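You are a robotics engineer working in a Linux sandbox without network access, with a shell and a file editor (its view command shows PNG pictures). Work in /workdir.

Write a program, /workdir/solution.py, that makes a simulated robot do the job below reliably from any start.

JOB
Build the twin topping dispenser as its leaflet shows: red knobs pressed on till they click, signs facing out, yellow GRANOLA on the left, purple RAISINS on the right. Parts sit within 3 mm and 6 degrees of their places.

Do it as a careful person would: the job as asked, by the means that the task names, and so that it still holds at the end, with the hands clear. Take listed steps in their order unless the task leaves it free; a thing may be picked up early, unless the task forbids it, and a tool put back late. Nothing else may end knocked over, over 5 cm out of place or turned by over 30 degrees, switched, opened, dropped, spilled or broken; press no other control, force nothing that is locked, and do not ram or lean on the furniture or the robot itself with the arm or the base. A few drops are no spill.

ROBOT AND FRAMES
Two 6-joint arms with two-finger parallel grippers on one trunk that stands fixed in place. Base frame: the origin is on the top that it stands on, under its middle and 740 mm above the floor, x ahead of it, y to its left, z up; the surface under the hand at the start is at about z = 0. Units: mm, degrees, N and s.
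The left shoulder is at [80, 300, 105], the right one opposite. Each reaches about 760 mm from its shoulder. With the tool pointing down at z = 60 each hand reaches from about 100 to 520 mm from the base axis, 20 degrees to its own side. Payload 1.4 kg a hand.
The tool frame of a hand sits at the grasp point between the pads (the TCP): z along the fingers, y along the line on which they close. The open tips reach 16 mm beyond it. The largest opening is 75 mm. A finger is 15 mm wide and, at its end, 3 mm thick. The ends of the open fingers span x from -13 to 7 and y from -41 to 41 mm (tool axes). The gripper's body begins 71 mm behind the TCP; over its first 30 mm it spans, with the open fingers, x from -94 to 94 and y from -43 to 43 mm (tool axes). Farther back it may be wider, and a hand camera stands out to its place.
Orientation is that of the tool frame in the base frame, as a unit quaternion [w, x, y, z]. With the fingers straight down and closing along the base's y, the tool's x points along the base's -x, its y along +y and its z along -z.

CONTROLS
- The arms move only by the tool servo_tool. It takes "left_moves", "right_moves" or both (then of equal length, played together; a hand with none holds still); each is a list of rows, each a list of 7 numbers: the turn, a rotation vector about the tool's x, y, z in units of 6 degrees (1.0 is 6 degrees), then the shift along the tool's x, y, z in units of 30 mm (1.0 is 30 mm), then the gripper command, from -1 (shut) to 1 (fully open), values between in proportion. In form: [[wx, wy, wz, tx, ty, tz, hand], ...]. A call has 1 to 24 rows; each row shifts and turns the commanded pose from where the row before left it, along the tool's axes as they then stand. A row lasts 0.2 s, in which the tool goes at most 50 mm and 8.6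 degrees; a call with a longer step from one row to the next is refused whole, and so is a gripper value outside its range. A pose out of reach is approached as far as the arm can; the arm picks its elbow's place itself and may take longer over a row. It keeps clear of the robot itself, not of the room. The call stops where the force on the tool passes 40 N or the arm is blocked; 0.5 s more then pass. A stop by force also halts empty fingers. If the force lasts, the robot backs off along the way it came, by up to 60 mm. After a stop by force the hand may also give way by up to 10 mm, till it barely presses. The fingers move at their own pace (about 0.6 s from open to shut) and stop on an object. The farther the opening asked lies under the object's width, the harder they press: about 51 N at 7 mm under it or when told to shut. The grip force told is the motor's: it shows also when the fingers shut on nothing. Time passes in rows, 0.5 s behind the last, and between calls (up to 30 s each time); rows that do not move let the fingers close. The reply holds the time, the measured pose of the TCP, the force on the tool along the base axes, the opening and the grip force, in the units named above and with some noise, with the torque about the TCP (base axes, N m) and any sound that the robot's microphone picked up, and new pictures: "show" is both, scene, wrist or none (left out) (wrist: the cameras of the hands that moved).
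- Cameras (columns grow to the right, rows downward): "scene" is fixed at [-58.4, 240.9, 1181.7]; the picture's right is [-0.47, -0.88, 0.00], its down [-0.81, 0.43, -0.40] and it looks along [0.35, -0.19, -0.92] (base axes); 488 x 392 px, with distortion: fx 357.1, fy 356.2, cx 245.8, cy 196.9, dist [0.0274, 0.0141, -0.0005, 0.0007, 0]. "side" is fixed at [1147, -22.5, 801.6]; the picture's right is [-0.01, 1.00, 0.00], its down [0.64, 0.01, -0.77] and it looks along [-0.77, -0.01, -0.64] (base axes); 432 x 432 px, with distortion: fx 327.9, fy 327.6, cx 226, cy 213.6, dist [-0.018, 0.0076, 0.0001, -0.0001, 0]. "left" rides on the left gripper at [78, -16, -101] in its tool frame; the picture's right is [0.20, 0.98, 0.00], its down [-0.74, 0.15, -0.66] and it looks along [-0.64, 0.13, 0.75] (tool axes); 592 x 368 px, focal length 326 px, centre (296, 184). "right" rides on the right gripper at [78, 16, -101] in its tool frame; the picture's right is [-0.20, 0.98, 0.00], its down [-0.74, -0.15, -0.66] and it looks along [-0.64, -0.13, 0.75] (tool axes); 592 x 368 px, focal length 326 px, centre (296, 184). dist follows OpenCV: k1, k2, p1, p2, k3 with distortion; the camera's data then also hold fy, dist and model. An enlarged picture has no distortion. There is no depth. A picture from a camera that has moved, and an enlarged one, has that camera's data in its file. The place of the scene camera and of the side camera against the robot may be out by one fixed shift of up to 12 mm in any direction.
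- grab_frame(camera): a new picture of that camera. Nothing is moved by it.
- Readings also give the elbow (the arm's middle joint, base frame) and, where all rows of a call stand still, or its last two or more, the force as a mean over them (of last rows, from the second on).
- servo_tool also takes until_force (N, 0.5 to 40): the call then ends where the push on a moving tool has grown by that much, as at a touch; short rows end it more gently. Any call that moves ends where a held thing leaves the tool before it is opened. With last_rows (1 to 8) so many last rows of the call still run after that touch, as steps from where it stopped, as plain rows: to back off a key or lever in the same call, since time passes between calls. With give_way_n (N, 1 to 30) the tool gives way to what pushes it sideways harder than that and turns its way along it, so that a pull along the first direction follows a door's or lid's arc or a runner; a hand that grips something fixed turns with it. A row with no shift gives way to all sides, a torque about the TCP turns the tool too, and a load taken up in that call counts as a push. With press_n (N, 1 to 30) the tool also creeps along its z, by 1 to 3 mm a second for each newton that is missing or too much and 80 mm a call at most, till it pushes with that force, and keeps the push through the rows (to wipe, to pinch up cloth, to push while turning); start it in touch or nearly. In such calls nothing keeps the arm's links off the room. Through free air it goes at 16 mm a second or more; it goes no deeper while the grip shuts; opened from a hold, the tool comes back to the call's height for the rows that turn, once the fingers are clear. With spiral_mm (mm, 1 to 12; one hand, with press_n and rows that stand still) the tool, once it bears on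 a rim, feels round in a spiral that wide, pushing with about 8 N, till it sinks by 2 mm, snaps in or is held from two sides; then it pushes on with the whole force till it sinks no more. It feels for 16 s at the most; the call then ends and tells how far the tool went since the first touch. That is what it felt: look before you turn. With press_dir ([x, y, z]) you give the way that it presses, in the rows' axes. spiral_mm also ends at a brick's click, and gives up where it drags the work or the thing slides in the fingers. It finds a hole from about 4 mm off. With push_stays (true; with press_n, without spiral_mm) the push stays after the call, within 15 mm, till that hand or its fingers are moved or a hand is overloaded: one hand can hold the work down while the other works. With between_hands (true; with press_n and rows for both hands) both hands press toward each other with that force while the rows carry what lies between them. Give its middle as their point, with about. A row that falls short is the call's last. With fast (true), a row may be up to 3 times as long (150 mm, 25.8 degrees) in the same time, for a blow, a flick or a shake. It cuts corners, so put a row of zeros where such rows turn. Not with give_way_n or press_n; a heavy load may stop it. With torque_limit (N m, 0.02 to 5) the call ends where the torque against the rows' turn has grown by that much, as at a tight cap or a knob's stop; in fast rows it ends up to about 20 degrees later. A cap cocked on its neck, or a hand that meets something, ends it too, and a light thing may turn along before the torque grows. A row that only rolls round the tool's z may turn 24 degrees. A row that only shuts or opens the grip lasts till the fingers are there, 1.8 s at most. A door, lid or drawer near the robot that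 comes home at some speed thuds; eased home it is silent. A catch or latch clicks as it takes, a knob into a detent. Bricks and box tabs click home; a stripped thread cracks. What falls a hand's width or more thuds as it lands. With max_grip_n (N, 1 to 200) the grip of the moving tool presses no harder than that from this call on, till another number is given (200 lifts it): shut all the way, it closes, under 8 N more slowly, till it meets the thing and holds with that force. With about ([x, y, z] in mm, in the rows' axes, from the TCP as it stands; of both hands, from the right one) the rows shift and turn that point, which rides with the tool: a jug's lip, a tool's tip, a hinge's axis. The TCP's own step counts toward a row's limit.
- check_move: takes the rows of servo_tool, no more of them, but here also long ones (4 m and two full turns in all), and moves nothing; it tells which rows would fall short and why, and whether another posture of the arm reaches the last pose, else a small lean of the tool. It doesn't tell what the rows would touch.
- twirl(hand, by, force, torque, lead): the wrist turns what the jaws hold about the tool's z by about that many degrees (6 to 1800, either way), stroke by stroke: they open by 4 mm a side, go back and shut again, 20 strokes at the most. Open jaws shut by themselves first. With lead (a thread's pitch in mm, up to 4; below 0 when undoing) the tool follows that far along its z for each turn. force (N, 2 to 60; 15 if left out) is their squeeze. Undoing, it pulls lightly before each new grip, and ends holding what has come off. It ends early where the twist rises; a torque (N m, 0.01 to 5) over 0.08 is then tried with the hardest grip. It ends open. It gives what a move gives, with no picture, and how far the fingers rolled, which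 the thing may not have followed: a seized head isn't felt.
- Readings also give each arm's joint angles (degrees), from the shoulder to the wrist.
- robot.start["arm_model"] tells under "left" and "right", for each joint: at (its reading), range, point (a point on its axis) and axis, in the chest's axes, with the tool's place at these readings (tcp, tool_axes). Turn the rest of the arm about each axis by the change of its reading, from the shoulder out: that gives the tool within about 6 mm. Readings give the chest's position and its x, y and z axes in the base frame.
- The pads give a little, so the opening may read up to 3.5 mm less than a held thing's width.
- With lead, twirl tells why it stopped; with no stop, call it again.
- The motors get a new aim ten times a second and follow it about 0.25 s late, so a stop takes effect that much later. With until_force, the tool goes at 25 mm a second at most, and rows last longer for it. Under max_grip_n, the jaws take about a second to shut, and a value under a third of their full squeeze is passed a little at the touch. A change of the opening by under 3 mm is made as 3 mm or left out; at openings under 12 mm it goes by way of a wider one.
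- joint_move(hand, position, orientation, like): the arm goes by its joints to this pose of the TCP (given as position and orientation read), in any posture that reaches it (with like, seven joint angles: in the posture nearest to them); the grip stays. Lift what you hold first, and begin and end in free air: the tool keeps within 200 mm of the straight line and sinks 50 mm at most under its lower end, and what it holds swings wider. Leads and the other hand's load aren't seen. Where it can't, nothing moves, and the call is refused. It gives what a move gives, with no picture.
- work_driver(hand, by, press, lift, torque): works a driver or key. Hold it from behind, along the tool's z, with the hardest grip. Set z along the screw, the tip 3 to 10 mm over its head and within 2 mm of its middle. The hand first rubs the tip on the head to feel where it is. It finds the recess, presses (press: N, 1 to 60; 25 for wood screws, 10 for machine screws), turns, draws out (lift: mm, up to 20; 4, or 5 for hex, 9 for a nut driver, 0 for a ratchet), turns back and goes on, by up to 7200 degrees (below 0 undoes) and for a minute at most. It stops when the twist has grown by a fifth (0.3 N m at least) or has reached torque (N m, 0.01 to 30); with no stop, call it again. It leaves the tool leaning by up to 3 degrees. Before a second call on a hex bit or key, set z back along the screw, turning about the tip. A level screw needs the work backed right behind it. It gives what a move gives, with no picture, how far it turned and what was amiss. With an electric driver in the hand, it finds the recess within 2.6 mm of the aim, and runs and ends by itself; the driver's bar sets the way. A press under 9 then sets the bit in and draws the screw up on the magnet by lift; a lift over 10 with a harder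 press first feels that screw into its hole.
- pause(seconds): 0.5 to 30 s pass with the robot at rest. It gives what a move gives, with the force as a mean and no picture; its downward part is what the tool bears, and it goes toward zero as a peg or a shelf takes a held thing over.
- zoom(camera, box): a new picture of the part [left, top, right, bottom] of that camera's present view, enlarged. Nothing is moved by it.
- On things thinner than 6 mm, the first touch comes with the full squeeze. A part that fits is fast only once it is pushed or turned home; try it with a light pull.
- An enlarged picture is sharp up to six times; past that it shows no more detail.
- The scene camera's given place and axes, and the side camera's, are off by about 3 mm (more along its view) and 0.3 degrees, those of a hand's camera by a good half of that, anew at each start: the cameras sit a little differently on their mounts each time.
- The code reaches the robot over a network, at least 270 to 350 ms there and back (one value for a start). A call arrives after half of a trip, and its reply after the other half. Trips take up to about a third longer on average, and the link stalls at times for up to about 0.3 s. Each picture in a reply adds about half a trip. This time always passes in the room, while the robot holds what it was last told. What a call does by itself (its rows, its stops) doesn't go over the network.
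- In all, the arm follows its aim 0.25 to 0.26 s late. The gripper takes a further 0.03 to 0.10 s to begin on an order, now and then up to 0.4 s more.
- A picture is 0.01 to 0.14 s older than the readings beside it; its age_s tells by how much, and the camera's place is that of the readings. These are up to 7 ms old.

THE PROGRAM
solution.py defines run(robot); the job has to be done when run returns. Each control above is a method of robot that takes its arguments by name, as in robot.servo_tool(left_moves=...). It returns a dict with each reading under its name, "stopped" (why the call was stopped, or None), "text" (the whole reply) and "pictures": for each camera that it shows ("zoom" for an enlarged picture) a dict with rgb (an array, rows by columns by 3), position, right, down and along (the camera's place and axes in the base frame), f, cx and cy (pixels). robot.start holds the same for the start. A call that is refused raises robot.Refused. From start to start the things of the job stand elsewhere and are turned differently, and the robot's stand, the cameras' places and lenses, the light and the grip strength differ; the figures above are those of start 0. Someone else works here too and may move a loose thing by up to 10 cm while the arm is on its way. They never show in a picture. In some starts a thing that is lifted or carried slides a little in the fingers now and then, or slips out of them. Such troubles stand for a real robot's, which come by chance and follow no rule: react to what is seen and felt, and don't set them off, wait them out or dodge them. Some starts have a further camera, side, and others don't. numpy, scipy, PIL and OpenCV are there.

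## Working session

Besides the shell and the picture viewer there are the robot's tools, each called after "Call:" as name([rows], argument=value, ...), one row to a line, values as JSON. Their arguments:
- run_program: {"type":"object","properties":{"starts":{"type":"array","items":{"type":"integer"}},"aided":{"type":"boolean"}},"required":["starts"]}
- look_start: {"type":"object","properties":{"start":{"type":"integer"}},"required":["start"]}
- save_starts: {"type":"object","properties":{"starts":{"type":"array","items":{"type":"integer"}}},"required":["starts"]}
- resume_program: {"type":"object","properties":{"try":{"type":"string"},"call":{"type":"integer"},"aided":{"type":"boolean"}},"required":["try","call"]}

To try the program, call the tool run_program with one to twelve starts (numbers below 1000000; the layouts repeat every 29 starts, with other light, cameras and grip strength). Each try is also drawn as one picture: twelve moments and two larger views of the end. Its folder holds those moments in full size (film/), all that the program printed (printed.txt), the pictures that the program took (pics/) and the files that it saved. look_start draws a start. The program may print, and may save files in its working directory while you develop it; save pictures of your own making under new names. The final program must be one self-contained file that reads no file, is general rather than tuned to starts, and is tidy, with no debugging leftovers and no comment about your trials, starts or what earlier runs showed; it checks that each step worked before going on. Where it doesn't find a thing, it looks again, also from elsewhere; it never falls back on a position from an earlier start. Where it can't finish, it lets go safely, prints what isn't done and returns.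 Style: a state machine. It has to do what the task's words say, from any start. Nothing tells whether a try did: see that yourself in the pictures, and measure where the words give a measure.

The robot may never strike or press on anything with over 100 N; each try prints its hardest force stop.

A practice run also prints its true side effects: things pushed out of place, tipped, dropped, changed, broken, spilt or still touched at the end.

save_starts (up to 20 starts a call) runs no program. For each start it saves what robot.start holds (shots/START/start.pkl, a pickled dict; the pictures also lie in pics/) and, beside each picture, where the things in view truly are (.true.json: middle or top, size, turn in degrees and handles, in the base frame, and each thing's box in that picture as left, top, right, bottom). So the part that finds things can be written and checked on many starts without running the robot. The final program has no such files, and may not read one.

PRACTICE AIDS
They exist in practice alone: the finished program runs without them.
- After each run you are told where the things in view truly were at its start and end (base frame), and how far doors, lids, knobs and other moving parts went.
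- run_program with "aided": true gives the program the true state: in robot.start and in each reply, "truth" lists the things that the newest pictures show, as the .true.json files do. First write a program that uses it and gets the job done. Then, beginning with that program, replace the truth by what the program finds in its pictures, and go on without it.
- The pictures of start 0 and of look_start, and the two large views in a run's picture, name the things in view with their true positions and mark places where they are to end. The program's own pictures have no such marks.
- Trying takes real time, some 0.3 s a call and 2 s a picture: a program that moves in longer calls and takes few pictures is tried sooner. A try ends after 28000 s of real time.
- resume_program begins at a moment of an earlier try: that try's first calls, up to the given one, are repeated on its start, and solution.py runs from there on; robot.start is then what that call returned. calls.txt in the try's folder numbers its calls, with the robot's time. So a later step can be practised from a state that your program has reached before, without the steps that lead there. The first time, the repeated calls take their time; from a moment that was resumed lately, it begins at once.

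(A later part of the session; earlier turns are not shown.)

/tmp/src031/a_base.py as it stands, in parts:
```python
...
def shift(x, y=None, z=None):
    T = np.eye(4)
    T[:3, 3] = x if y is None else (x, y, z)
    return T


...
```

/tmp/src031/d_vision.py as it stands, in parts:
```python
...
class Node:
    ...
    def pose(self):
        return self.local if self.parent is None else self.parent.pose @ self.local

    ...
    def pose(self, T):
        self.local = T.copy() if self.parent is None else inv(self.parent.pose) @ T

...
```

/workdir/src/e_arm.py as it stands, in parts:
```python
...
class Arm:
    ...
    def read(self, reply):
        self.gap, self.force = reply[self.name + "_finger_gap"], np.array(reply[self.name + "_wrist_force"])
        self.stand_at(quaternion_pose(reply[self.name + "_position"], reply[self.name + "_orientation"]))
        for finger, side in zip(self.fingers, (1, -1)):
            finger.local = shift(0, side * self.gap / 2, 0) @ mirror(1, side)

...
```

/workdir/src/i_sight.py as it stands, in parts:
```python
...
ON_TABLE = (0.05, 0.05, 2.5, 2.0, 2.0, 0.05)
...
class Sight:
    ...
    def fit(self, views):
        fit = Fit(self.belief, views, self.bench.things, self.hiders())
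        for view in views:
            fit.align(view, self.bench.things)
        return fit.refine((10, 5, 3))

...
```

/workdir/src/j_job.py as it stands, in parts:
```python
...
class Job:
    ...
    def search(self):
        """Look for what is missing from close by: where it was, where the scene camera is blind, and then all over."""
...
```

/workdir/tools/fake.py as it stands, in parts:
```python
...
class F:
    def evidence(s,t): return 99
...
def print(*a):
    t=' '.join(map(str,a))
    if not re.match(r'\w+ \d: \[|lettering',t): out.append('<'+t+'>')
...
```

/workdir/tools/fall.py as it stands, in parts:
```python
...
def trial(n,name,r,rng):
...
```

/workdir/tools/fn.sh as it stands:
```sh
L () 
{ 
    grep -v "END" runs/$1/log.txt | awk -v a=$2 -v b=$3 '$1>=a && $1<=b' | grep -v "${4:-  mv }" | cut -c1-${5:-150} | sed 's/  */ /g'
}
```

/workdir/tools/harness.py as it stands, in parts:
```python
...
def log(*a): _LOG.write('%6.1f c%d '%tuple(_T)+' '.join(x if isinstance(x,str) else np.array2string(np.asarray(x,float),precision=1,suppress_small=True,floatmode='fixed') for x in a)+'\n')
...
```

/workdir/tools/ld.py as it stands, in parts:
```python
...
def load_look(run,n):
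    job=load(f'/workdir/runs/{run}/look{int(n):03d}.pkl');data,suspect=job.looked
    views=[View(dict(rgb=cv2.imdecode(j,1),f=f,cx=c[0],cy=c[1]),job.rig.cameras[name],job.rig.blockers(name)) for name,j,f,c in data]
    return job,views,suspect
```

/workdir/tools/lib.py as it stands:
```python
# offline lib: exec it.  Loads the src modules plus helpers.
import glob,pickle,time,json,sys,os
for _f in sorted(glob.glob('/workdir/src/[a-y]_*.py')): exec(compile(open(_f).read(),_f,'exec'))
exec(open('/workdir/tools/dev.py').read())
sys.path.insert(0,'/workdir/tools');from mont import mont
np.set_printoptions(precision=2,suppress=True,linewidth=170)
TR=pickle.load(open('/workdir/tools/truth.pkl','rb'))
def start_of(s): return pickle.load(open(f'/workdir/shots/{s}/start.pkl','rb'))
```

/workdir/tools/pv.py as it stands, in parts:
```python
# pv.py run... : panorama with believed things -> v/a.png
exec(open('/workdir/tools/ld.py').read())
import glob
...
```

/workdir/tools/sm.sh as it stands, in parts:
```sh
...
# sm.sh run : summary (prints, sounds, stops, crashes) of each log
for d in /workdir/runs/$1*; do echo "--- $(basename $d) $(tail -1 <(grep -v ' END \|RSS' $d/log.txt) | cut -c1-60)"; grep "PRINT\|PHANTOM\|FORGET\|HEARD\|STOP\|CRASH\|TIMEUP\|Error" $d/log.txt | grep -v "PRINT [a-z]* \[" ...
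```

```bash
cd /workdir && cat src/f_rig.py; sed -n '125,229p' src/e_arm.py
```

```text
# ---------------------------------------------------------------- talking to the robot

TRAVEL, CREEP = 38.0, 9.0
TRIM_LIMIT = np.array([2, 2.5, 2.5, 6, 5, 5])


class Setback(Exception):
    """A step didn't work out; the text says why."""


def resample(corners, count):
    """Points at even steps of the index along a chain of corners."""
    corners = np.asarray(corners, float)
    return np.column_stack([np.interp(count, np.arange(len(corners)), column) for column in corners.T])


def paced(arm, corners, pace):
    """Joint readings, one for each row, that follow the corners at up to pace mm a row and ease in and out."""
    index = np.linspace(0, len(corners) - 1, 24 * len(corners) - 23)
    q = resample(corners, index)
    T = arm.reading_at(q)
    way = np.linalg.norm(np.diff(T[:, :3, 3], axis=0), axis=1)
    angle = np.degrees(np.linalg.norm(np.diff(T[:, :3, :3], axis=0), axis=(1, 2))) / np.sqrt(2)
    effort = np.max([way, 5.0 * angle, 4.0 * np.abs(np.diff(q, axis=0)).max(1)], axis=0) / pace
    effort = np.cumsum(np.r_[0, effort + 1e-6])
    for count in itertools.count(1):
        steps = np.minimum(np.minimum(np.arange(count) + 1, count - np.arange(count)) / 2.5, 1)
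        if steps.sum() >= effort[-1]:
            return resample(corners, np.interp(np.cumsum(steps) / steps.sum() * effort[-1], effort, index))


def shadowed(eye, points, balls):
    """Which points have one of the balls between them and the eye."""
    rays = points - eye
    ahead = np.clip((balls[:, :3] - eye) @ rays.T / (rays ** 2).sum(1), 0, 1)
    return (np.linalg.norm(eye + ahead[..., None] * rays - balls[:, None, :3], axis=2) < balls[:, 3:]).any(0)


def split_long_steps(starts, poses):
    """Each arm's poses, with more put in where a step is longer than a row may be, and the index of each."""
    index, filled = [], {arm: [] for arm in poses}
    for k in range(len(next(iter(poses.values())))):
        steps = {arm: (p[k - 1] if k else starts[arm], p[k]) for arm, p in poses.items()}
        count = int(max(np.max(np.divide(apart(*step), (48, 8.3))) for step in steps.values())) + 1
        index += [k] * count
        for arm, step in steps.items():
            filled[arm] += [blend(*step, (n + 1) / count) for n in range(count)]
    return filled, index


def rows_through(arm, poses, opening):
    steps = [twist(inv(a) @ b) for a, b in itertools.pairwise([arm.aim, *poses])]
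    return [[*(s[:3] / 6).tolist(), *(s[3:] / 30).tolist(), 2 * float(opening) / WIDEST - 1] for s in steps]


class Rig:
    """Both arms and all cameras."""

    def __init__(self, robot):
        self.robot, self.belief = robot, Belief()
        finger = finger_shape()
        self.arms = {name: Arm(name, self.belief, robot.start, finger) for name in SIDE}
        self.cameras = {name: arm.camera for name, arm in self.arms.items()}
        self.lenses = {name: (p["f"], np.array([p["cx"], p["cy"]]), np.array(p["rgb"].shape[1::-1]))
                       for name, p in robot.start["pictures"].items()}
        self.snaps = 0
        self.fixed = [name for name in self.lenses if name not in SIDE]
        for name in self.fixed:
            self.cameras[name] = Node(camera_pose(robot.start["pictures"][name]))
            self.belief.doubt(self.cameras[name], (0.3, 0.3, 0.3, 8, 8, 9))

    def call(self, control, **arguments):
        try:
            reply = getattr(self.robot, control)(**arguments)
        except self.robot.Refused as refusal:
            raise Setback(f"{control} was refused: {refusal}")
        self.snaps += bool(re.search(r"heard.*(snap|click)", reply["text"]))
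        for name, arm in self.arms.items():
            if name + "_position" in reply:
                arm.read(reply)
        return reply

    def play(self, paths, **options):
        """Send each arm through its joint readings, one a row. Gives the last reply."""
        count = max(len(path) for path in paths.values())
        paths = {arm: np.asarray(path)[np.minimum(np.arange(count), len(path) - 1)] for arm, path in paths.items()}
        poses, index = split_long_steps({arm: arm.aim for arm in paths}, {arm: arm.commands(q) for arm, q in paths.items()})
        for first in range(0, len(index), 24):
            part = slice(first, first + 24)
            moves = {arm.name + "_moves": rows_through(arm, poses[arm][part], arm.opening) for arm in paths}
            reply = self.call("servo_tool", **moves, **options)
            for arm, q in paths.items():
                arm.aim, arm.goal = poses[arm][part][-1], q[index[part][-1]]
                arm.trail = [*arm.trail, *q[index[part]]][-60:]
            if reply["stopped"] or "out of reach" in reply["text"]:
                for arm in paths:
                    arm.rest()
                    arm.jolted = arm.adrift = True
                raise Setback(f"the move stopped: {reply['stopped'] or 'out of reach'}")
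        return reply

    def allows(self, arm, postures, opening):
        """Whether the robot would let the arm go through these postures without meeting its own body."""
        way = resample([arm.goal, lifted(arm.goal, VIA_POSTURES[0], 1), lifted(postures[0], VIA_POSTURES[0], 1), postures[0]],
                       np.linspace(0, 3, 25 - len(postures))[1:])
        rows = rows_through(arm, arm.reading_at(np.vstack([way, postures])), opening)
        text = self.call("check_move", **{arm.name + "_moves": rows})["text"]
        short = re.search(r"fall short: row ([\d, ]+).*body", text)
        return not short or max(map(int, short[1].split(","))) <= len(way)

    def move(self, routes, pace=TRAVEL, slack=15.0, **options):
        """Take each arm from where it is through the corners of its route, to within slack mm."""
        reply = self.play({arm: paced(arm, [arm.goal, *route], pace) for arm, route in routes.items()}, **options)
        for arm in routes:
            if arm.lag() > slack + 20 * arm.adrift:
                arm.jolted = arm.adrift = True
                raise Setback(f"the {arm.name} arm is held back")
            if pace == TRAVEL:
                arm.catch_up()
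        return reply

    def line(self, arm, T, pace=CREEP, **options):
        """Take the hand straight to a pose."""
        start = arm.frames(arm.goal)[6]
        way, angle = apart(start, T)
        q = arm.solve(np.array([blend(start, T, s) for s in np.linspace(0, 1, int(way / 10 + angle / 3) + 2)[1:]]))
        if leeway(q).min() < -1:
            raise Setback(f"the {arm.name} arm doesn't reach")
        return self.move({arm: q}, pace, **options)

    def settle(self, arm, within, tries=3):
        """Trim the command till the hand is within so many mm of its goal."""
        for _ in range(tries):
            if arm.stray() < within:
                break
            arm.trim = np.clip(arm.trim + 0.55 * (arm.goal - arm.q), -TRIM_LIMIT, TRIM_LIMIT)
            self.play({arm: [arm.goal]})

    def bear(self, push, force, sways=()):
        """Bring a push to a force and sway it, and tell whether the robot lets the command go that far."""
        arm, goals = push.arm, push.goals(force, [np.zeros(3), *sways])
        path = np.vstack([paced(arm, [arm.goal, goals[0]], CREEP), goals[1:]])
        rows = rows_through(arm, arm.trimmed(path[-24:]), arm.opening)
        if "fall short: row" in self.call("check_move", **{arm.name + "_moves": rows})["text"]:
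            return False
        self.play({arm: path})
        return True

    def relax(self, push):
        """Take a push back, unless the robot has done that itself at a stop."""
        arm = push.arm
        if not arm.jolted:
            self.move({arm: [push.rest]}, 2 * CREEP, slack=60)
        arm.trail, arm.jolted = push.trail, False

    def grip(self, arm, opening, **options):
        arm.opening = float(np.clip(opening, 0, WIDEST))
        return self.play({arm: [arm.goal]}, **options)

    def blockers(self, camera):
        """Balls of the robot that stand in a camera's way; its own fingers are modelled as shapes."""
        return np.vstack([FURNITURE] + [arm.balls(arm.q, arm.gap) for arm in self.arms.values() if arm.name != camera])

    def pixels(self, camera, points):
        f, centre, _ = self.lenses[camera]
        c = apply(inv(self.cameras[camera].pose), points)
        return centre + f * c[..., :2] / np.maximum(c[..., 2:], 1.0)

    def sees(self, camera, points):
        """The share of the points that lie in a camera's picture and clear of the robot."""
        pixels, eye = self.pixels(camera, points), self.cameras[camera].pose[:3, 3]
        inside = np.all((pixels > 0) & (pixels < self.lenses[camera][2]), axis=1)
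        return float((inside & ~shadowed(eye, points, self.blockers(camera))).mean())

    def picture(self, camera, box=None):
        if box is None:
            picture = self.call("grab_frame", camera=camera)["pictures"][camera]
        else:
            picture = self.call("zoom", camera=camera, box=[int(b) for b in box])["pictures"]["zoom"]
        if camera in self.arms:
            self.arms[camera].read_picture(picture)
        return picture

    def view(self, camera, points=None):
        """A view of all that a hand's camera sees, or one enlarged on the points; None if they are out of sight."""
        box = None
        if points is not None:
            size = self.lenses[camera][2]
            pixels = np.clip(self.pixels(camera, points), 0, size)
            if np.ptp(pixels, axis=0).min() < 6:
                return None
            span = size * np.clip(((np.ptp(pixels, axis=0) + 8) / size).max(), 1 / 6, 0.98)
            corner = np.clip((pixels.min(0) + pixels.max(0) - span) / 2, 0, size - span)
            box = (*corner, *(corner + span))
        return View(self.picture(camera, box), self.cameras[camera], self.blockers(camera))

    def panorama(self, camera, points, detail):
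        """One view, with detail pixels to the mm, pieced together from enlargements that cover the points."""
        f, centre, size = self.lenses[camera]
        scale = max(detail * self.cameras[camera].pose[2, 3] / f, 1.1)
        pixels = self.pixels(camera, points)
        pixels = pixels[np.all((pixels > 0) & (pixels < size), axis=1)]
        low, high, span = pixels.min(0), pixels.max(0), size / scale
        counts = np.ceil((high - low) / (0.94 * span)).astype(int)
        rgb = np.zeros((*(scale * (high - low)).astype(int)[::-1], 3), np.uint8)
        filled = np.zeros(rgb.shape[:2], bool)
        for tile in sorted(itertools.product(*map(range, counts)), key=lambda tile: norm(tile - (counts - 1) / 2)):
            middle = low + (np.array(tile) + 0.5) * (high - low) / counts
            if np.all(np.abs(pixels - middle) < span / 2, axis=1).any():
                corner = np.clip(middle - span / 2, 0, size - span)
                part = self.picture(camera, (*corner, *(corner + span)))
                k = scale * f / part["f"]
                offset = scale * (centre - low) - 0.5 - k * (np.array([part["cx"], part["cy"]]) - 0.5)
                piece = cv2.warpAffine(part["rgb"], np.c_[k * np.eye(2), offset], rgb.shape[1::-1], None, cv2.INTER_LINEAR)
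                own = cv2.erode(np.uint8(piece.any(2)), np.ones((5, 5))) > 0
                both = own & filled
                gain = np.median((rgb[both] + 1.0) / (piece[both] + 1.0), axis=0) if both.sum() > 200 else 1.0
                rgb[own], filled = np.clip(piece[own] * gain, 0, 255), filled | own
        rgb[~filled] = np.median(rgb[filled][::9], axis=0)
        cx, cy = scale * (centre - low)
        return View({"rgb": rgb, "f": scale * f, "cx": cx, "cy": cy}, self.cameras[camera], self.blockers(camera))
        """Take it that the robot's command for this arm is where the arm is."""
        self.aim, self.goal, self.trim, self.heading = self.reading, self.q, np.zeros(6), np.zeros(6)

    def catch_up(self):
        """The robot's own command may come away from the aim, most of all at a stop. In free air the reading tells how."""
        due, (spin, slide) = self.reading_at(self.goal + self.trim), (1, 1) if self.adrift else (0.2, 0.35)
        error = twist(inv(due) @ self.reading)
        self.aim, self.adrift = self.aim @ untwist(error * np.repeat((spin, slide), 3)), False

    def commands(self, path):
        """Poses that lead the hand through joint readings: friction makes each joint trail in the way it last went."""
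        leads, self.trim = [], self.trim * np.exp(-norm(path[-1] - self.goal) / 150)
        for step in np.diff([self.q, *path], axis=0):
            self.heading = np.clip(self.heading + step / (0.25 * FRICTION), -1, 1)
            leads.append(FRICTION * self.heading)
        return self.trimmed(path + leads)

    def trimmed(self, q):
        """The poses to ask for, so that the soft joints come to these readings under the load."""
        if self.load is not None:
            middles = (self.frames(q)[:, 6] @ self.load.local @ shift(self.load.shape.middle))[:, :3, 3]
            q = q + self.load.kind.weight * self.bend(q, middles)[..., 2]
        return self.reading_at(np.clip(q + self.trim, LOW - 0.5, HIGH + 0.5))

    def read(self, reply):
        self.gap, self.force = reply[self.name + "_finger_gap"], np.array(reply[self.name + "_wrist_force"])
        self.stand_at(quaternion_pose(reply[self.name + "_position"], reply[self.name + "_orientation"]))
        for finger, side in zip(self.fingers, (1, -1)):
            finger.local = shift(0, side * self.gap / 2, 0) @ mirror(1, side)

    def read_picture(self, picture):
        self.stand_at(moved(camera_pose(picture), -self.picture_bias) @ inv(self.mount))

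    def stand_at(self, reading):
        """Take a new reading of the tool; what the joints' offsets don't explain fades with the way gone."""
        q = inverse(inv(self.shoulder) @ reading)
        q = self.q if np.isnan(q).any() else q
        keep = np.exp(-0.005 - norm(q - self.q) / 40)
        self.q, self.reading = q, reading
        self.hand.local = blend(TOOL, self.hand.local, keep)
        self.belief.doubt(self.hand, WOBBLE * np.sqrt(1 - keep ** 2), keep)
        for link, step in zip(self.links, link_steps(q)):
            link.local = step

    def lag(self):
        """How many mm the hand still lacks to its goal."""
        return apart(self.reading_at(self.goal), self.reading)[0]

    def stray(self):
        """How far the load, or else the fingers, are from where the goal has them."""
        points = FINGER_BALLS[:15, :3] if self.load is None else apply(self.load.local, self.load.shape.skin)
        return float(np.linalg.norm(apply(self.reading_at(self.goal), points) - apply(self.reading, points), axis=1).mean())

    def offsets(self):
        return np.array([rotvec(joint.local)[axis] for joint, axis in zip(self.joints, JOINT_AXES)])

    def solve(self, T):
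        """The joint readings at which the hand truly has these poses."""
        return inverse(inv(self.base.pose) @ T @ inv(self.hand.local) @ TOOL) - self.offsets()

    def frames(self, q):
        return frames(self.base.pose, q + self.offsets(), self.hand.local)

    def reading_at(self, q):
        return frames(self.shoulder, q)[..., 6, :, :]

    def bend(self, q, point):
        """By how many degrees each joint's command has to lead for each newton that is pushed through a point."""
        F = self.frames(q)
        axes = np.stack([F[..., k, :3, axis] for k, axis in enumerate(JOINT_AXES)], -2)
        return np.degrees(cross(axes, point[..., None, :] - F[..., :6, :3, 3])) / STIFFNESS[:, None]

    def hand_balls(self, gap):
        """Balls (x, y, z, r) of the hand in its own frame, for openings of any leading shape."""
        finger = FINGER_BALLS + np.multiply.outer(np.asarray(gap) / 2, (0, 1, 0, 0))[..., None, :]
        body = np.broadcast_to(self.body, finger.shape[:-2] + self.body.shape)
        return np.concatenate([finger, finger * (1, -1, 1, 1), body], -2)

    def balls(self, q, gap):
        """Balls of the hand and then of the links, in the base frame."""
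        F = self.frames(q)
        parts = [(6, self.hand_balls(gap)), *LINK_BALLS.items()]
        return np.concatenate([carry(F[..., k, :, :], balls) for k, balls in parts], -2)


class Push:
    """An arm that bears on a point. Each soft joint is led by just what the force takes, so the hand keeps its attitude."""

    def __init__(self, arm, point):
        self.arm, self.point, self.rest, self.start, self.bend = arm, point, arm.goal, arm.q, arm.bend(arm.goal, point)
        self.lead, self.trail = np.nan_to_num(inverse(inv(arm.shoulder) @ arm.aim) - arm.goal), arm.trail

    def goals(self, force, sways):
        """The joint readings to aim at, making up for what the arm and the work have yielded, with the line of the
        force shifted by each of the sways."""
        lost = np.linalg.lstsq(self.bend, self.arm.q - self.start, rcond=None)[0]
        lost *= min(0.6 * norm(force) / (norm(lost) + 1e-9), 1)
        leads = [self.arm.bend(self.rest, self.point + sway) @ (force + lost) for sway in sways]
        return np.clip(self.rest + leads, LOW + 1 - self.lead, HIGH - 1 - self.lead)


def carry(T, balls):
    centres = balls[..., :3] @ np.swapaxes(T[..., :3, :3], -1, -2) + T[..., None, :3, 3]
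    return np.concatenate([centres, np.broadcast_to(balls[..., 3:], centres.shape[:-1] + (1,))], -1)
```

```bash
cd /workdir && . tools/fn.sh; L 035_start59 1047 1122 "look\|proof" 330 | sed 's/knob right st 1//;s/knob left st 1//;s/cost.*cpu.*//;s/tilt.*//'
```

```text
1047.8 c689 mv l n1 lag [ 0.1 -0.1 -0.0 -0.1 -0.6 0.1] F [-0.9 0.0 -0.6] gap 40.8
1047.8 c692 miss [ 0.0 -18.0 0.0] 0.71 [ 0.2 -0.0 0.1 0.9 0.4 0.6] Terr [-0.7 -0.9 -0.3] 
1047.8 c692 == insert  
1051.5 c693 mv l n4 lag [ 0.1 0.2 -0.1 0.0 -1.6 -2.6] F [-0.5 3.6 1.4] gap 40.8
1052.6 c694 mv l n1 lag [-0.1 0.0 -0.1 -0.3 -1.4 -2.8] F [-2.0 5.4 0.9] gap 40.8
1054.1 c695 mv l n3 lag [-0.1 0.0 -0.2 -1.3 -0.0 -0.9] F [-0.3 1.1 -1.1] gap 40.8
1055.2 c696 mv l n1 lag [-0.1 0.0 0.0 0.9 0.7 -0.3] F [-0.3 1.0 0.9] gap 40.8
1055.2 c696 == brace  
1055.2 c696 == press  
1058.0 c698 mv l n6 lag [ 4.3 1.6 -1.8 -9.3 2.7 -26.7] F [0.3 2.3 4.1] gap 40.8
1060.1 c700 mv l n4 lag [ 6.1 2.8 -3.8 -20.3 2.2 -41.1] F [1.0 8.2 3.6] gap 40.8
1062.2 c702 mv l n4 lag [ 7.9 3.5 -5.5 -27.4 2.7 -55.1] F [1.1 6.1 6.9] gap 40.8
1064.3 c704 mv l n4 lag [ 9.9 4.5 -6.7 -34.3 5.5 -69.5] F [-0.5 17.0 7.7] gap 40.8
1066.3 c706 mv l n4 lag [ 12.2 5.7 -8.0 -40.7 8.4 -84.6] F [ 0.7 12.6 10.7] gap 40.8
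1070.0 c708 mv l n12 lag [ 13.6 6.4 -9.0 -47.2 10.9 -96.0] F [ 2.0 12.5 11.6] gap 40.8
1070.0 c709 TEXT left hand would fall short: row 6, 7, 8 (row 6: the arm would meet the robot's body; short by 3.0 mm and 1.0 degrees; no clear posture reaches the last pose from here; it does with the tool turned by [10.0, 6.0, -9.0] degrees about the base axes)
1073.1 c710 mv l n9 lag [ 0.3 0.1 -0.2 -2.1 1.9 0.1] F [-0.9 3.5 -2.6] gap 40.8
1076.3 c714 mv l n1 lag [ 0.1 0.0 0.2 -0.1 1.8 1.1] F [ 0.9 -1.6 0.1] gap 40.8
1077.5 c715 mv l n1 lag [-0.1 0.0 -0.1 1.0 0.1 1.3] F [ 0.9 -2.1 1.7] gap 40.8
1078.5 c716 mv l n1 lag [-0.2 -0.0 -0.0 -0.4 -0.7 0.7] F [ 1.0 -0.1 -0.5] gap 40.8
1078.5 c716 == brace  
1078.5 c716 == press  
1081.4 c718 mv l n6 lag [ 4.0 1.6 -2.1 -11.1 1.2 -26.5] F [1.1 2.2 2.2] gap 40.8
1083.4 c720 mv l n4 lag [ 5.7 2.8 -3.9 -20.3 0.8 -38.9] F [1.0 3.4 4.9] gap 40.8
1085.5 c722 mv l n4 lag [ 7.6 3.4 -5.3 -28.0 2.0 -52.4] F [1.1 7.7 5.5] gap 40.8
1087.6 c724 mv l n4 lag [ 9.5 4.5 -6.9 -35.8 3.3 -67.2] F [1.4 9.5 8.3] gap 40.8
1089.6 c726 mv l n4 lag [ 11.3 5.6 -8.2 -42.7 5.0 -80.6] F [ 0.8 12.4 9.9] gap 40.8
1093.5 c728 mv l n13 lag [ 13.0 6.5 -9.4 -49.8 8.3 -93.5] F [ 2.0 14.6 11.0] gap 40.8
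1095.5 c730 TEXT left hand out of reach, approached as far as the arm can: row 3 (row 3: the arm would meet the robot's body; short by 6.0 mm and 1.0 degrees)
1095.5 c733 CROSS knob [ 6.0 2.1 -0.3]
1099.6 c734 mv l n4 lag [ 0.9 -0.7 1.0 -1.0 5.8 1.9] F [ 1.9 10.8 9.2] gap 40.8
1100.7 c735 mv l n1 lag [ 0.7 0.2 0.7 -0.2 5.1 1.9] F [2.5 7.8 8.3] gap 40.8
1101.8 c736 mv l n1 lag [ 0.5 0.1 0.7 -0.4 4.2 1.4] F [5.3 0.2 7.4] gap 40.8
1102.8 c737 mv l n1 lag [0.1 0.0 0.7 0.2 3.7 2.2] F [6.3 4.1 6.2] gap 40.8
1102.8 c737 == brace  
1102.8 c737 == press  
1102.8 c738 TEXT left hand would fall short: row 3, 4, 5 (row 3: the arm would meet the robot's body; short by 4.0 mm and 1.0 degrees; no clear posture reaches the last pose from here; it does with the tool turned by [20.0, 14.0, -18.0] degrees about the base axes)
1104.8 c739 mv l n1 lag [ 0.1 -0.1 0.6 0.1 3.7 2.0] F [5.4 2.2 6.5] gap 40.8
1104.8 c742 == withdraw  
1108.6 c743 mv l n4 lag [ 1.4 -0.0 2.1 1.1 13.2 2.6] F [ 4.6 -1.5 6.7] gap 40.8
1108.6 c743 PRINT withdraw: the knob doesn't go in
1108.6 c743 == recover  
1109.7 c744 mv l n1 lag [ 1.2 0.1 1.0 -1.5 4.8 0.4] F [ 3.1 14.4 9.8] gap 40.8
1112.3 c745 HEARD heard: snap
1112.3 c745 mv l n8 lag [ 2.2 -0.5 2.9 6.0 19.4 4.9] F [ 5.1 -6.4 4.8] gap 40.8
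1112.3 c745 == survey cpu 101
1119.6 c747 TEXT left hand out of reach, approached as far as the arm can: row 3 (row 3: the arm is stretched; short by 38.0 mm and 5.0 degrees)
1119.6 c747 PRINT survey: the move stopped: out of reach
1119.6 c747 == recover  
1120.8 c748 HEARD heard: thud
1120.8 c748 mv l n1 lag [ 0.1 0.2 -0.1 -0.5 -0.9 -1.2] F [-2.7 -1.2 -1.4] gap 51.6
```

```bash
cd /workdir && . tools/fn.sh; L 035_start41 1090 1160 "proof" 130 | sed 's/knob right st 1//;s/knob left st 1//;s/cost.*cpu.*//;s/tilt.*//;s/lag \[[^ ]* [^ ]* [^ ]* / /' | tail -42; L 035_start41 1160 1440 "proof\|  mv \|look" 100 | grep -v "== search\|== choose" | head -20; python - <<'E'
import glob,re
import numpy as np
for f in sorted(glob.glob('/workdir/runs/035*/log.txt')):
    ls=open(f).read().split('\n')
    for i,l in enumerate(ls):
        if 'heard: snap' in l:
            j=max(k for k in range(i) if '== press' in ls[k]);seg=ls[j:i+2]
            mv=[x for x in seg if ' mv ' in x]
            b=max(k for k in range(j) if '== brace' in ls[k])
            F=[np.array(re.search(r'F \[(.*?)\]',x)[1].split(),float) for x in mv]
            print(f[23:25],ls[j].split()[5],'braced' if j-b>2 else 'U','steps',len(mv),'F',F[-2],F[-1])
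E
```

```text
1100.7 c682 mv l n46  1.2 -1.0 -0.2] F [-1.0 -3.0 1.1] gap 0.0
1100.7 c683 look129 le 0.2s d [-0.0 0.0 0.0 -0.0 0.0 0.0] *201/0.53 
1103.2 c684 mv l n5  -0.0 -0.2 -0.0 -1.3] F [ 0.7 3.0 -0.2] gap 0.0
1103.2 c685 TEXT left hand would fall short: row 4, 5 (row 4: the arm would meet the robot's body; short by 7.0 mm and 1.0 degrees
1103.2 c686 TEXT left hand would fall short: row 4, 5, 6, 7, 8, 9, 10 (row 4: the arm would meet the robot's body; short by 7.0 mm
1103.2 c687 TEXT left hand would fall short: row 4, 5, 6, 7, 8, 9, 10, 11, 12, 13 (row 4: the arm would meet the robot's body; sho
1103.2 c687 == press  
1106.1 c689 mv r n5  0.5 11.1 21.5 -0.8] F [ 0.0 -1.5 3.3] gap 40.3
1107.9 c691 mv r n4  1.2 15.4 37.8 -1.7] F [ 0.2 -5.1 7.2] gap 40.3
1109.6 c693 mv r n3  18.9 49.4 -0.4] F [ -2.7 -11.4 5.1] gap 40.3
1111.4 c695 mv r n4  23.4 62.5 0.9] F [ -5.5 -14.7 4.3] gap 40.3
1113.3 c697 mv r n4  27.4 74.6 2.6] F [ -4.1 -16.8 6.6] gap 40.3
1117.2 c699 HEARD heard: snap
1117.2 c699 mv r n13  20.6 74.4 7.0] F [ -0.3 -11.4 10.2] gap 40.3
1119.6 c700 mv r n8  -0.9 -9.9 -11.7 2.1] F [ 3.3 4.0 -1.5] gap 40.3
1120.5 c701 mv l n1  0.0 -0.7 0.8 -1.5] F [0.6 1.4 1.2] gap 0.0
1122.3 c702 mv l n5  0.3 0.1 0.6] F [-0.1 -1.6 -0.6] gap 0.0
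1122.3 c702 == leave_knob  
1122.3 c705 look130 ri+le+si 0.4s d [-0.1 -0.2 -0.2 0.1 -0.0 0.2] *98/0.52 sta 624/0.15 pan 31/0.07 whe 159/0.34 kno 45/0.16 h
1122.3 c705 PRINT leave_knob: the stand isn't where it was
1122.3 c705 == recover  
1125.5 c706 mv r n1  -1.5 -1.8 1.2] F [0.7 1.0 0.4] gap 51.2
1127.3 c707 mv r n5  -0.2 0.4 0.5 2.3] F [1.4 1.2 0.6] gap 51.2
1127.3 c707 == survey cpu 152
1141.6 c710 mv l n56  -0.1 -3.7 3.1 -3.7] F [ 1.6 -1.6 -1.6] gap 0.0
1152.2 c712 mv r n45  -0.2 0.4 0.7 1.5] F [ 1.3 0.0 -3.6] gap 51.2
1152.2 c721 FORGET stand [222.6 85.1 54.2]
1152.2 c721 == choose cpu 155
1152.2 c721 == search cpu 155
1396.5 c793 PRINT search: no stand is to be seen
1396.5 c793 == recover knob right st 1 cost 0.6 w 42 [ 0.0 -32.0 0.0] [ 0.0 -4.0 0.0] cpu 248
1396.5 c793 == survey cpu 248
1432.8 c809 ADD stand [228.4 92.4 54.0] 0.79 
1432.8 c809 == confirm cpu 253
1438.7 c811 RATE stand 0.47
1438.7 c813 == approach hopper right st 0 cost 1.7 w 2 [ 0.0 0.0 34.0] [0.0 0.0 0.0] cpu 256
29 left braced steps 5 F [-10.3  -0.1   4.9] [-11.4  -1.2   4.7]
29 right braced steps 5 F [-9.4 -1.9  6.3] [-14.4   3.8   8.2]
33 left braced steps 6 F [-14.6  -0.6   7.1] [-16.8   4.4   9.2]
33 right braced steps 6 F [-14.5   1.3   6.4] [-15.9   1.4   9.3]
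36 left braced steps 6 F [-14.3   1.    5.8] [-15.1  -5.4  10. ]
36 left braced steps 6 F [-15.9  -1.6   8.6] [-12.2  -1.    8.3]
38 right braced steps 6 F [15.8 -0.3  8.6] [14.6 -1.8  7.6]
38 right braced steps 6 F [16.3  0.8  8.8] [15.2  1.   9.2]
41 right braced steps 8 F [ -4.9 -12.    9.3] [ -3.3 -12.    5.5]
41 right braced steps 6 F [ -4.1 -16.8   6.6] [ -0.3 -11.4  10.2]
46 left braced steps 6 F [16.5 -0.8  7.8] [15.7 -0.4  6.7]
46 right braced steps 6 F [16.6 -0.9  9. ] [18.  -0.6  8.5]
54 left braced steps 7 F [-7.  -0.4  4.9] [-6.1 -0.2  4.5]
54 left braced steps 6 F [-15.3  -3.8   7.5] [-16.    1.3   8.8]
59 right U steps 6 F [ 3.6 12.1 10.8] [ 2.7 12.8  9. ]
59 left U steps 4 F [ 3.1 14.4  9.8] [ 5.1 -6.4  4.8]
```

```bash
cd /workdir && . tools/fn.sh; grep "== \(approach\|shove\|survey\|search\|confirm\)" runs/035_start36/log.txt | sed 's/  */ /g;s/== //;s/ w .*cpu/ cpu/;s/\.[0-9] c[0-9]*//;s/approach //' | tr '\n' '|' | cut -c1-3000; echo; L 035_start36 290 325 "proof" 200 | sed 's/cost.*cpu.*//'; L 035_start36 780 812 "proof" 260 | sed 's/cost.*cpu.*//'; L 035_start36 1020 1045 "proof" 260 | sed 's/cost.*cpu.*//'
```

```text
 9 survey cpu 1| 101 confirm cpu 13| 108 survey cpu 14| 124 confirm cpu 17| 142 confirm cpu 17| 146 confirm cpu 17| 150 confirm cpu 18| 162 pan right st 0 relay cost 14.8 cpu 32| 231 pan right st 0 cost 8.5 cpu 41| 320 pan right st 1 relay cost 16.9 cpu 57| 390 pan left st 1 relay cost 20.1 cpu 91| 457 pan right st 1 relay cost 30.0 cpu 165| 574 knob left st None relay cost 1.2 cpu 180| 632 pan right st 1 cost 12.6 cpu 182| 698 shove pan right st 1 cost 0.4 cpu 186| 721 chute left st 1 cost 1.9 cpu 190| 786 chute right st 0 cost 8.2 cpu 194| 808 survey cpu 195| 836 chute left st 0 relay cost 26.8 cpu 313|1040 survey cpu 313|1055 chute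 left st 0 cost 32.7 cpu 389|1224 housing right st 1 cost 1.1 cpu 391|1282 housing left st 0 cost 1.5 cpu 395|1340 housing left st 0 cost 1.3 cpu 407|1408 wheel right st 1 cost 1.7 cpu 412|1474 wheel right st 0 cost 3.5 cpu 416|1532 knob left st 1 relay cost 9.2 cpu 437|1588 knob left st 1 cost 1.1 cpu 454|1689 knob right st 0 relay cost 5.6 cpu 461|1734 knob left st 0 cost 1.3 cpu 467|1850 hopper left st 1 cost 10.9 cpu 481|1931 hopper right st 0 relay cost 5.4 cpu 488|1967 hopper right st 0 cost 1.1 cpu 491|2034 granola left st 0 cost 2.7 cpu 496|2112 raisins left st 1 cost 2.9 cpu 502|2160 cover right st 0 cost 0.1 cpu 504|2214 cover left st 1 cost 0.2 cpu 507|

 290.3 c119 mv r n4 lag [-0.4 -0.1 0.2 -0.0 -1.5 -1.0] F [ 0.8 0.4 -0.2] gap 2.0
 290.3 c121 look19 ri+sc 0.2s d [-0.0 -0.6 -0.3 0.6 -0.2 0.3] *171/0.60 sta 640/0.59
 290.3 c121 miss [120.0 -25.0 40.0] 0.67 [ 0.1 0.0 -0.5 -0.9 0.2 1.8] Terr [-0.2 0.3 -0.2] tilt 2/0 yaw 1/0
 290.3 c121 == line_up pan right st 0 
 295.6 c122 mv r n16 lag [-0.5 -0.1 0.1 -0.6 -1.5 -2.1] F [ 0.2 -1.0 -0.4] gap 2.0
 295.6 c125 look20 ri+le+sc 0.3s d [-0.3 0.0 -0.1 -0.1 -0.1 -0.2] *242/0.52 sta 1040/0.58
 295.6 c125 miss [ 0.0 -20.0 40.0] 1.27 [-0.2 0.5 -0.4 -2.4 1.2 1.7] Terr [ 0.2 0.8 -0.1] tilt 3/0 yaw 0/-0
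 295.6 c125 == line_up pan right st 0 
 299.4 c126 mv r n5 lag [-0.6 -0.3 0.3 0.9 -1.5 -2.1] F [0.2 0.2 0.1] gap 2.0
 300.4 c127 mv r n1 lag [ 0.3 -0.2 -0.2 0.9 1.1 0.4] F [ 0.6 -2.8 -1.7] gap 2.0
 301.5 c128 mv r n1 lag [-0.0 -0.0 0.2 -0.6 -0.3 0.0] F [-1.6 -1.2 0.2] gap 2.0
 301.5 c131 look21 ri+le+sc 0.3s d [-0.3 -0.1 0.0 -0.1 0.0 -0.4] *272/0.56 sta 1118/0.59
 301.5 c131 miss [ 0.0 -20.0 10.0] 0.32 [ 0.1 -0.0 0.0 -0.7 -0.6 0.0] Terr [0.4 0.6 0.5] tilt 2/0 yaw -0/-0
 301.5 c131 == insert pan right st 0 
 304.9 c132 mv r n3 lag [-0.5 -0.1 0.1 0.0 -2.0 -2.4] F [ 0.1 1.2 -0.3] gap 2.0
 306.1 c133 mv r n1 lag [-0.7 0.6 -0.3 -1.1 -2.0 -0.7] F [0.0 4.1 1.0] gap 2.0
 307.4 c134 mv r n2 lag [-0.1 0.3 0.1 -0.4 -0.7 -0.5] F [-0.8 -1.9 -0.8] gap 2.0
 307.4 c134 == release pan right st 0 
 308.9 c135 mv r n1 lag [ 0.1 0.1 0.2 -0.9 -0.1 0.6] F [-0.5 -0.2 0.3] gap 14.0
 310.8 c136 mv r n5 lag [ 0.3 -0.0 0.0 -1.2 -0.8 0.8] F [ 0.0 -1.0 -1.6] gap 14.0
 310.8 c136 == inspect pan right st 0 
 310.8 c139 CHANGE [-0.7 -2.5 1.2 -0.5 -0.5 0.8]
 310.8 c139 look22 ri+le+sc 0.5s d [-0.9 -0.1 -0.7 -0.1 0.5 -0.3] *203/0.44 sta 1226/0.57
 320.2 c141 mv l n26 lag [ 0.1 0.3 -0.2 -2.8 -1.2 -1.1] F [-3.0 -1.4 -1.0] gap 75.0
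 320.2 c144 look23 le+ri+sc 0.5s d [ 0.7 1.1 -0.1 -0.4 0.1 -0.0] *306/0.49 sta 922/0.54
 320.2 c144 PRINT pan 0: [ -0.8 -1.7 0.4 -0.9 -16.9 0.5] TRUE [ -0.9 -15.7 0.4] yaw 0 tilt 0
 320.2 c144 == choose cpu 46
 320.2 c144 PRINT the pan may not sit well, and no hand gets at it
 320.2 c144 == choose cpu 46
 320.2 c146 == approach pan right st 1 relay 
 780.9 c351 mv l n1 lag [ 0.1 0.2 0.0 -0.8 0.5 0.9] F [-1.1 4.3 -3.0] gap 55.4
 782.4 c352 mv l n3 lag [0.1 0.1 0.2 1.0 1.0 1.5] F [ 1.4 -1.7 -0.7] gap 55.4
 783.4 c353 mv l n1 lag [ 0.1 0.0 -0.1 -1.7 0.3 -0.3] F [-0.5 2.8 -2.7] gap 55.4
 783.4 c353 == release chute left st 1 
 785.0 c354 mv l n1 lag [-0.3 -0.1 0.0 0.6 -1.7 0.9] F [ 0.3 -1.2 0.4] gap 66.4
 786.8 c355 mv l n5 lag [-0.7 -0.2 -0.1 -0.5 -1.5 1.6] F [ 0.3 0.6 -1.9] gap 66.4
 786.8 c355 == inspect chute left st 1 
 786.8 c356 look72 le 0.2s d [-0.2 0.0 -0.1 -1.2 1.1 -0.4] *74/0.74 sta 205/0.69
 786.8 c356 PRINT chute 1: [ 0.0 -0.2 0.0 -0.7 -1.5 -0.4] TRUE [-1.9 -1.6 -0.4] yaw 14 tilt 0
 786.8 c356 == choose cpu 193
 786.8 c358 TEXT left hand would fall short: row 19, 20, 21, 22, 23, 24 (row 19: the arm would meet the robot's body; short by 19.0 mm and 0.0 degrees; no clear posture reaches the last pose from here)
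 786.8 c358 == choose cpu 193
 786.8 c359 TEXT right hand would fall short: row 10, 11, 12, 13, 14, 15, 16, 17, 18, 19, 20, 21, 22, 23, 24 (row 10: the arm would meet the other arm; short by 115.0 mm and 24.0 degrees; no clear posture reaches the last pose from here)
 786.8 c360 TEXT right hand would fall short: row 9, 10, 11, 12, 13, 14, 15, 16, 17, 18, 19, 20, 21, 22, 23, 24 (row 9: the arm would meet the other arm; short by 107.0 mm and 14.0 degrees; no clear posture reaches the last pose from here; it does with the too
 786.8 c360 == approach chute right st 0 
 801.5 c362 mv r n45 lag [-0.1 -0.1 0.0 0.4 1.2 -1.2] F [-2.1 -0.4 2.2] gap 75.0
 801.5 c363 look73 ri 0.1s d [-0.0 0.0 0.0 -0.0 0.0 -0.0] *0/0.00 sta 209/0.59
 801.5 c364 look74 ri+sc 0.2s d [-0.0 -0.0 -0.1 0.1 0.2 -0.0] *52/0.69 sta 209/0.59
 805.5 c365 TEXT right hand out of reach, approached as far as the arm can: row 9 (row 9: the arm would meet the robot's body; short by 8.0 mm and 3.0 degrees)
 805.5 c365 PRINT approach: the move stopped: out of reach
 805.5 c365 == recover chute right st 0 
 806.5 c366 mv r n1 lag [ 0.0 0.0 0.0 -0.0 0.0 0.1] F [-0.2 1.0 0.7] gap 75.0
 808.6 c367 mv r n6 lag [-0.0 -0.5 0.0 0.6 0.6 -0.6] F [-0.2 -1.1 -1.3] gap 75.0
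 808.6 c367 == survey cpu 195
1027.1 c516 mv l n58 lag [-0.7 -0.1 -0.2 -0.7 -0.4 4.1] F [-0.6 3.4 -2.3] gap 75.0
1028.2 c517 mv l n1 lag [ 0.4 0.2 -0.0 -0.1 0.8 -3.9] F [-0.4 4.6 -3.3] gap 75.0
1028.2 c518 look75 le 0.2s d [-0.0 -0.0 -0.0 0.1 0.1 0.0] *40/0.72 sta 176/0.50
1031.7 c519 mv l n10 lag [ 0.6 -0.1 0.5 3.6 0.3 -6.0] F [ 0.1 -0.4 -0.7] gap 75.0
1032.7 c520 mv l n1 lag [ 0.4 0.0 0.1 0.1 0.9 -1.7] F [ 0.8 -1.2 0.6] gap 75.0
1032.7 c521 look76 le 0.1s d [ 0.0 -0.0 0.1 0.1 0.0 0.0] *132/0.72 sta 50/0.43
1032.7 c521 == grasp chute left st 0 relay 
1034.9 c522 mv l n3 lag [ 0.2 0.0 0.2 -0.5 1.5 -1.0] F [-0.4 -3.4 1.0] gap 75.0
1036.5 c523 mv l n4 lag [ 0.5 0.1 0.1 0.3 0.9 -5.8] F [ 0.4 -4.3 3.6] gap 74.9
1037.6 c524 TEXT left hand out of reach, approached as far as the arm can: row 1 (row 1: the arm would meet the robot's body; short by 5.0 mm and 1.0 degrees)
1037.6 c524 PRINT grasp: the move stopped: out of reach
1037.6 c524 == recover chute left st 0 relay 
1038.6 c525 mv l n1 lag [ 0.1 -0.0 -0.1 -0.8 0.2 0.1] F [-0.5 -0.2 1.8] gap 75.0
1040.8 c526 mv l n6 lag [ 0.0 -0.1 -0.3 -0.8 2.4 5.1] F [-0.2 -6.3 0.6] gap 75.0
1040.8 c526 == survey cpu 313
```

```bash
cd /workdir && cat tools/ld.py; cat > /tmp/au.py <<'E'
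exec(open('/workdir/tools/ld.py').read())
import glob,collections
res=collections.defaultdict(list)
for d in sys.argv[1:]:
    for f in sorted(glob.glob('/workdir/runs/%s/look*.pkl'%d)):
        try: job,views,sus=load_look(d,f[-7:-4])
        except Exception as e: continue
        if sus is None or len(sus.kind.looks)<2 or sus.station is not None: continue
        s=job.sight;s.fit(views);row=[]
        for sp in (np.repeat((0.1,0.3),3),ON_TABLE):
            e=[(lambda n,f:f.evidence(n))(*s.trial(views,sus.kind,sus.pose@l,sp,shift(sus.middle),sus)) for l in sus.kind.looks]
            row.append(e[0]-max(e[1:]))
        res[d[-2:],sus.kind.name].append('%s%.0f/%.0f'%('c' if sus.carried else '',*row))
for k,v in res.items(): print(*k,' '.join(v))
E
(python /tmp/au.py 035_start38 > /tmp/a1.txt 2>&1 & python /tmp/au.py 035_start33 > /tmp/a2.txt 2>&1; wait); cat /tmp/a1.txt /tmp/a2.txt
```

```text
# offline: exec it; load(path) gives a job from a pickle with current sources
exec(open('/workdir/tools/lib.py').read())
_src=open('/workdir/tools/harness.py').read()
exec(_src[_src.index('def save_job'):_src.index('def run(')].replace("_T[1]=n","pass"))
import io
class R:
    class Refused(Exception): pass
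def load(path):
    class U(pickle.Unpickler): pass
    sys.modules.setdefault('solution',sys.modules['__main__'])
    return load_job(R(),path)
def log(*a): print(*a)
def load_look(run,n):
    job=load(f'/workdir/runs/{run}/look{int(n):03d}.pkl');data,suspect=job.looked
    views=[View(dict(rgb=cv2.imdecode(j,1),f=f,cx=c[0],cy=c[1]),job.rig.cameras[name],job.rig.blockers(name)) for name,j,f,c in data]
    return job,views,suspect
38 pan 4/3 8/24 3/6 22/25 c9/9 c0/1 c7/13 c4/6 c20/22 -0/-2 0/0 9/11 2/-1 c2/3 c3/9 c-0/6 c-4/-3 c-3/-9 c-5/-1 1/4 17/16 12/7 c1/1 c5/1 c4/6 5/5 5/6 0/-4 2/-6 4/5 -1/0 c1/1 c1/-3 c-30/-27 c-26/-25 c-12/-13
38 housing 0/0 45/45 24/24 c27/27 c20/21 c-1/6 c36/37 c39/39 8/8 12/14 c10/11 c10/9 c38/40 c50/51 c58/58
38 wheel 7/8 4/3 c-2/-4 c-2/-10 c12/12 c8/8 c12/13 c13/13 5/4 12/12 c7/7 c5/5 c8/7 9/9 8/10 0/1 c8/8 c3/8 c3/2 c22/23 c20/19 c21/20
38 stand 18/16 13/13
38 hopper 0/0 107/103 40/37 c56/45 c54/44 c57/42 41/40 10/11 52/52 c37/40 c15/22 c139/138 c98/92 c98/84 0/0 56/59 37/36 c57/59 c62/63 c56/57 28/26 1/-2 38/38 c31/31 c18/16 c30/31 c35/34 39/37 1/1 49/48 c40/40 c27/27 c126/128 c151/149
33 pan 4/1 19/16 18/16 c16/15 c3/6 c5/8 c3/-2 c1/1 1/-1 9/15 3/6 c5/5 c2/3 c21/21 c3/1 c16/16 3/2 6/5 25/26 5/10 25/28 c6/5 c8/7 c17/21 c-5/-3 c9/0
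33 housing 0/0 34/34 24/23 c19/19 c15/15 c27/27 c32/32 c32/33 11/10 23/24 c20/20 c23/23 c30/31 c33/33 c32/33
33 wheel 0/0 17/18 7/8 c11/9 c7/9 c22/22 c24/23 c23/23 9/7 4/4 c-3/-2 c-1/-1 c-1/0 3/3 2/2 5/5 c10/9 c9/8 c22/21 c26/26
33 stand 58/59 23/23
33 hopper 0/0 77/75 27/27 c68/66 c48/50 c157/149 c153/152 4/3 17/16 c11/10 c-2/-2 c6/6 12/13 1/1 61/63 41/42 c69/68 c67/67 c151/149 c146/147
```

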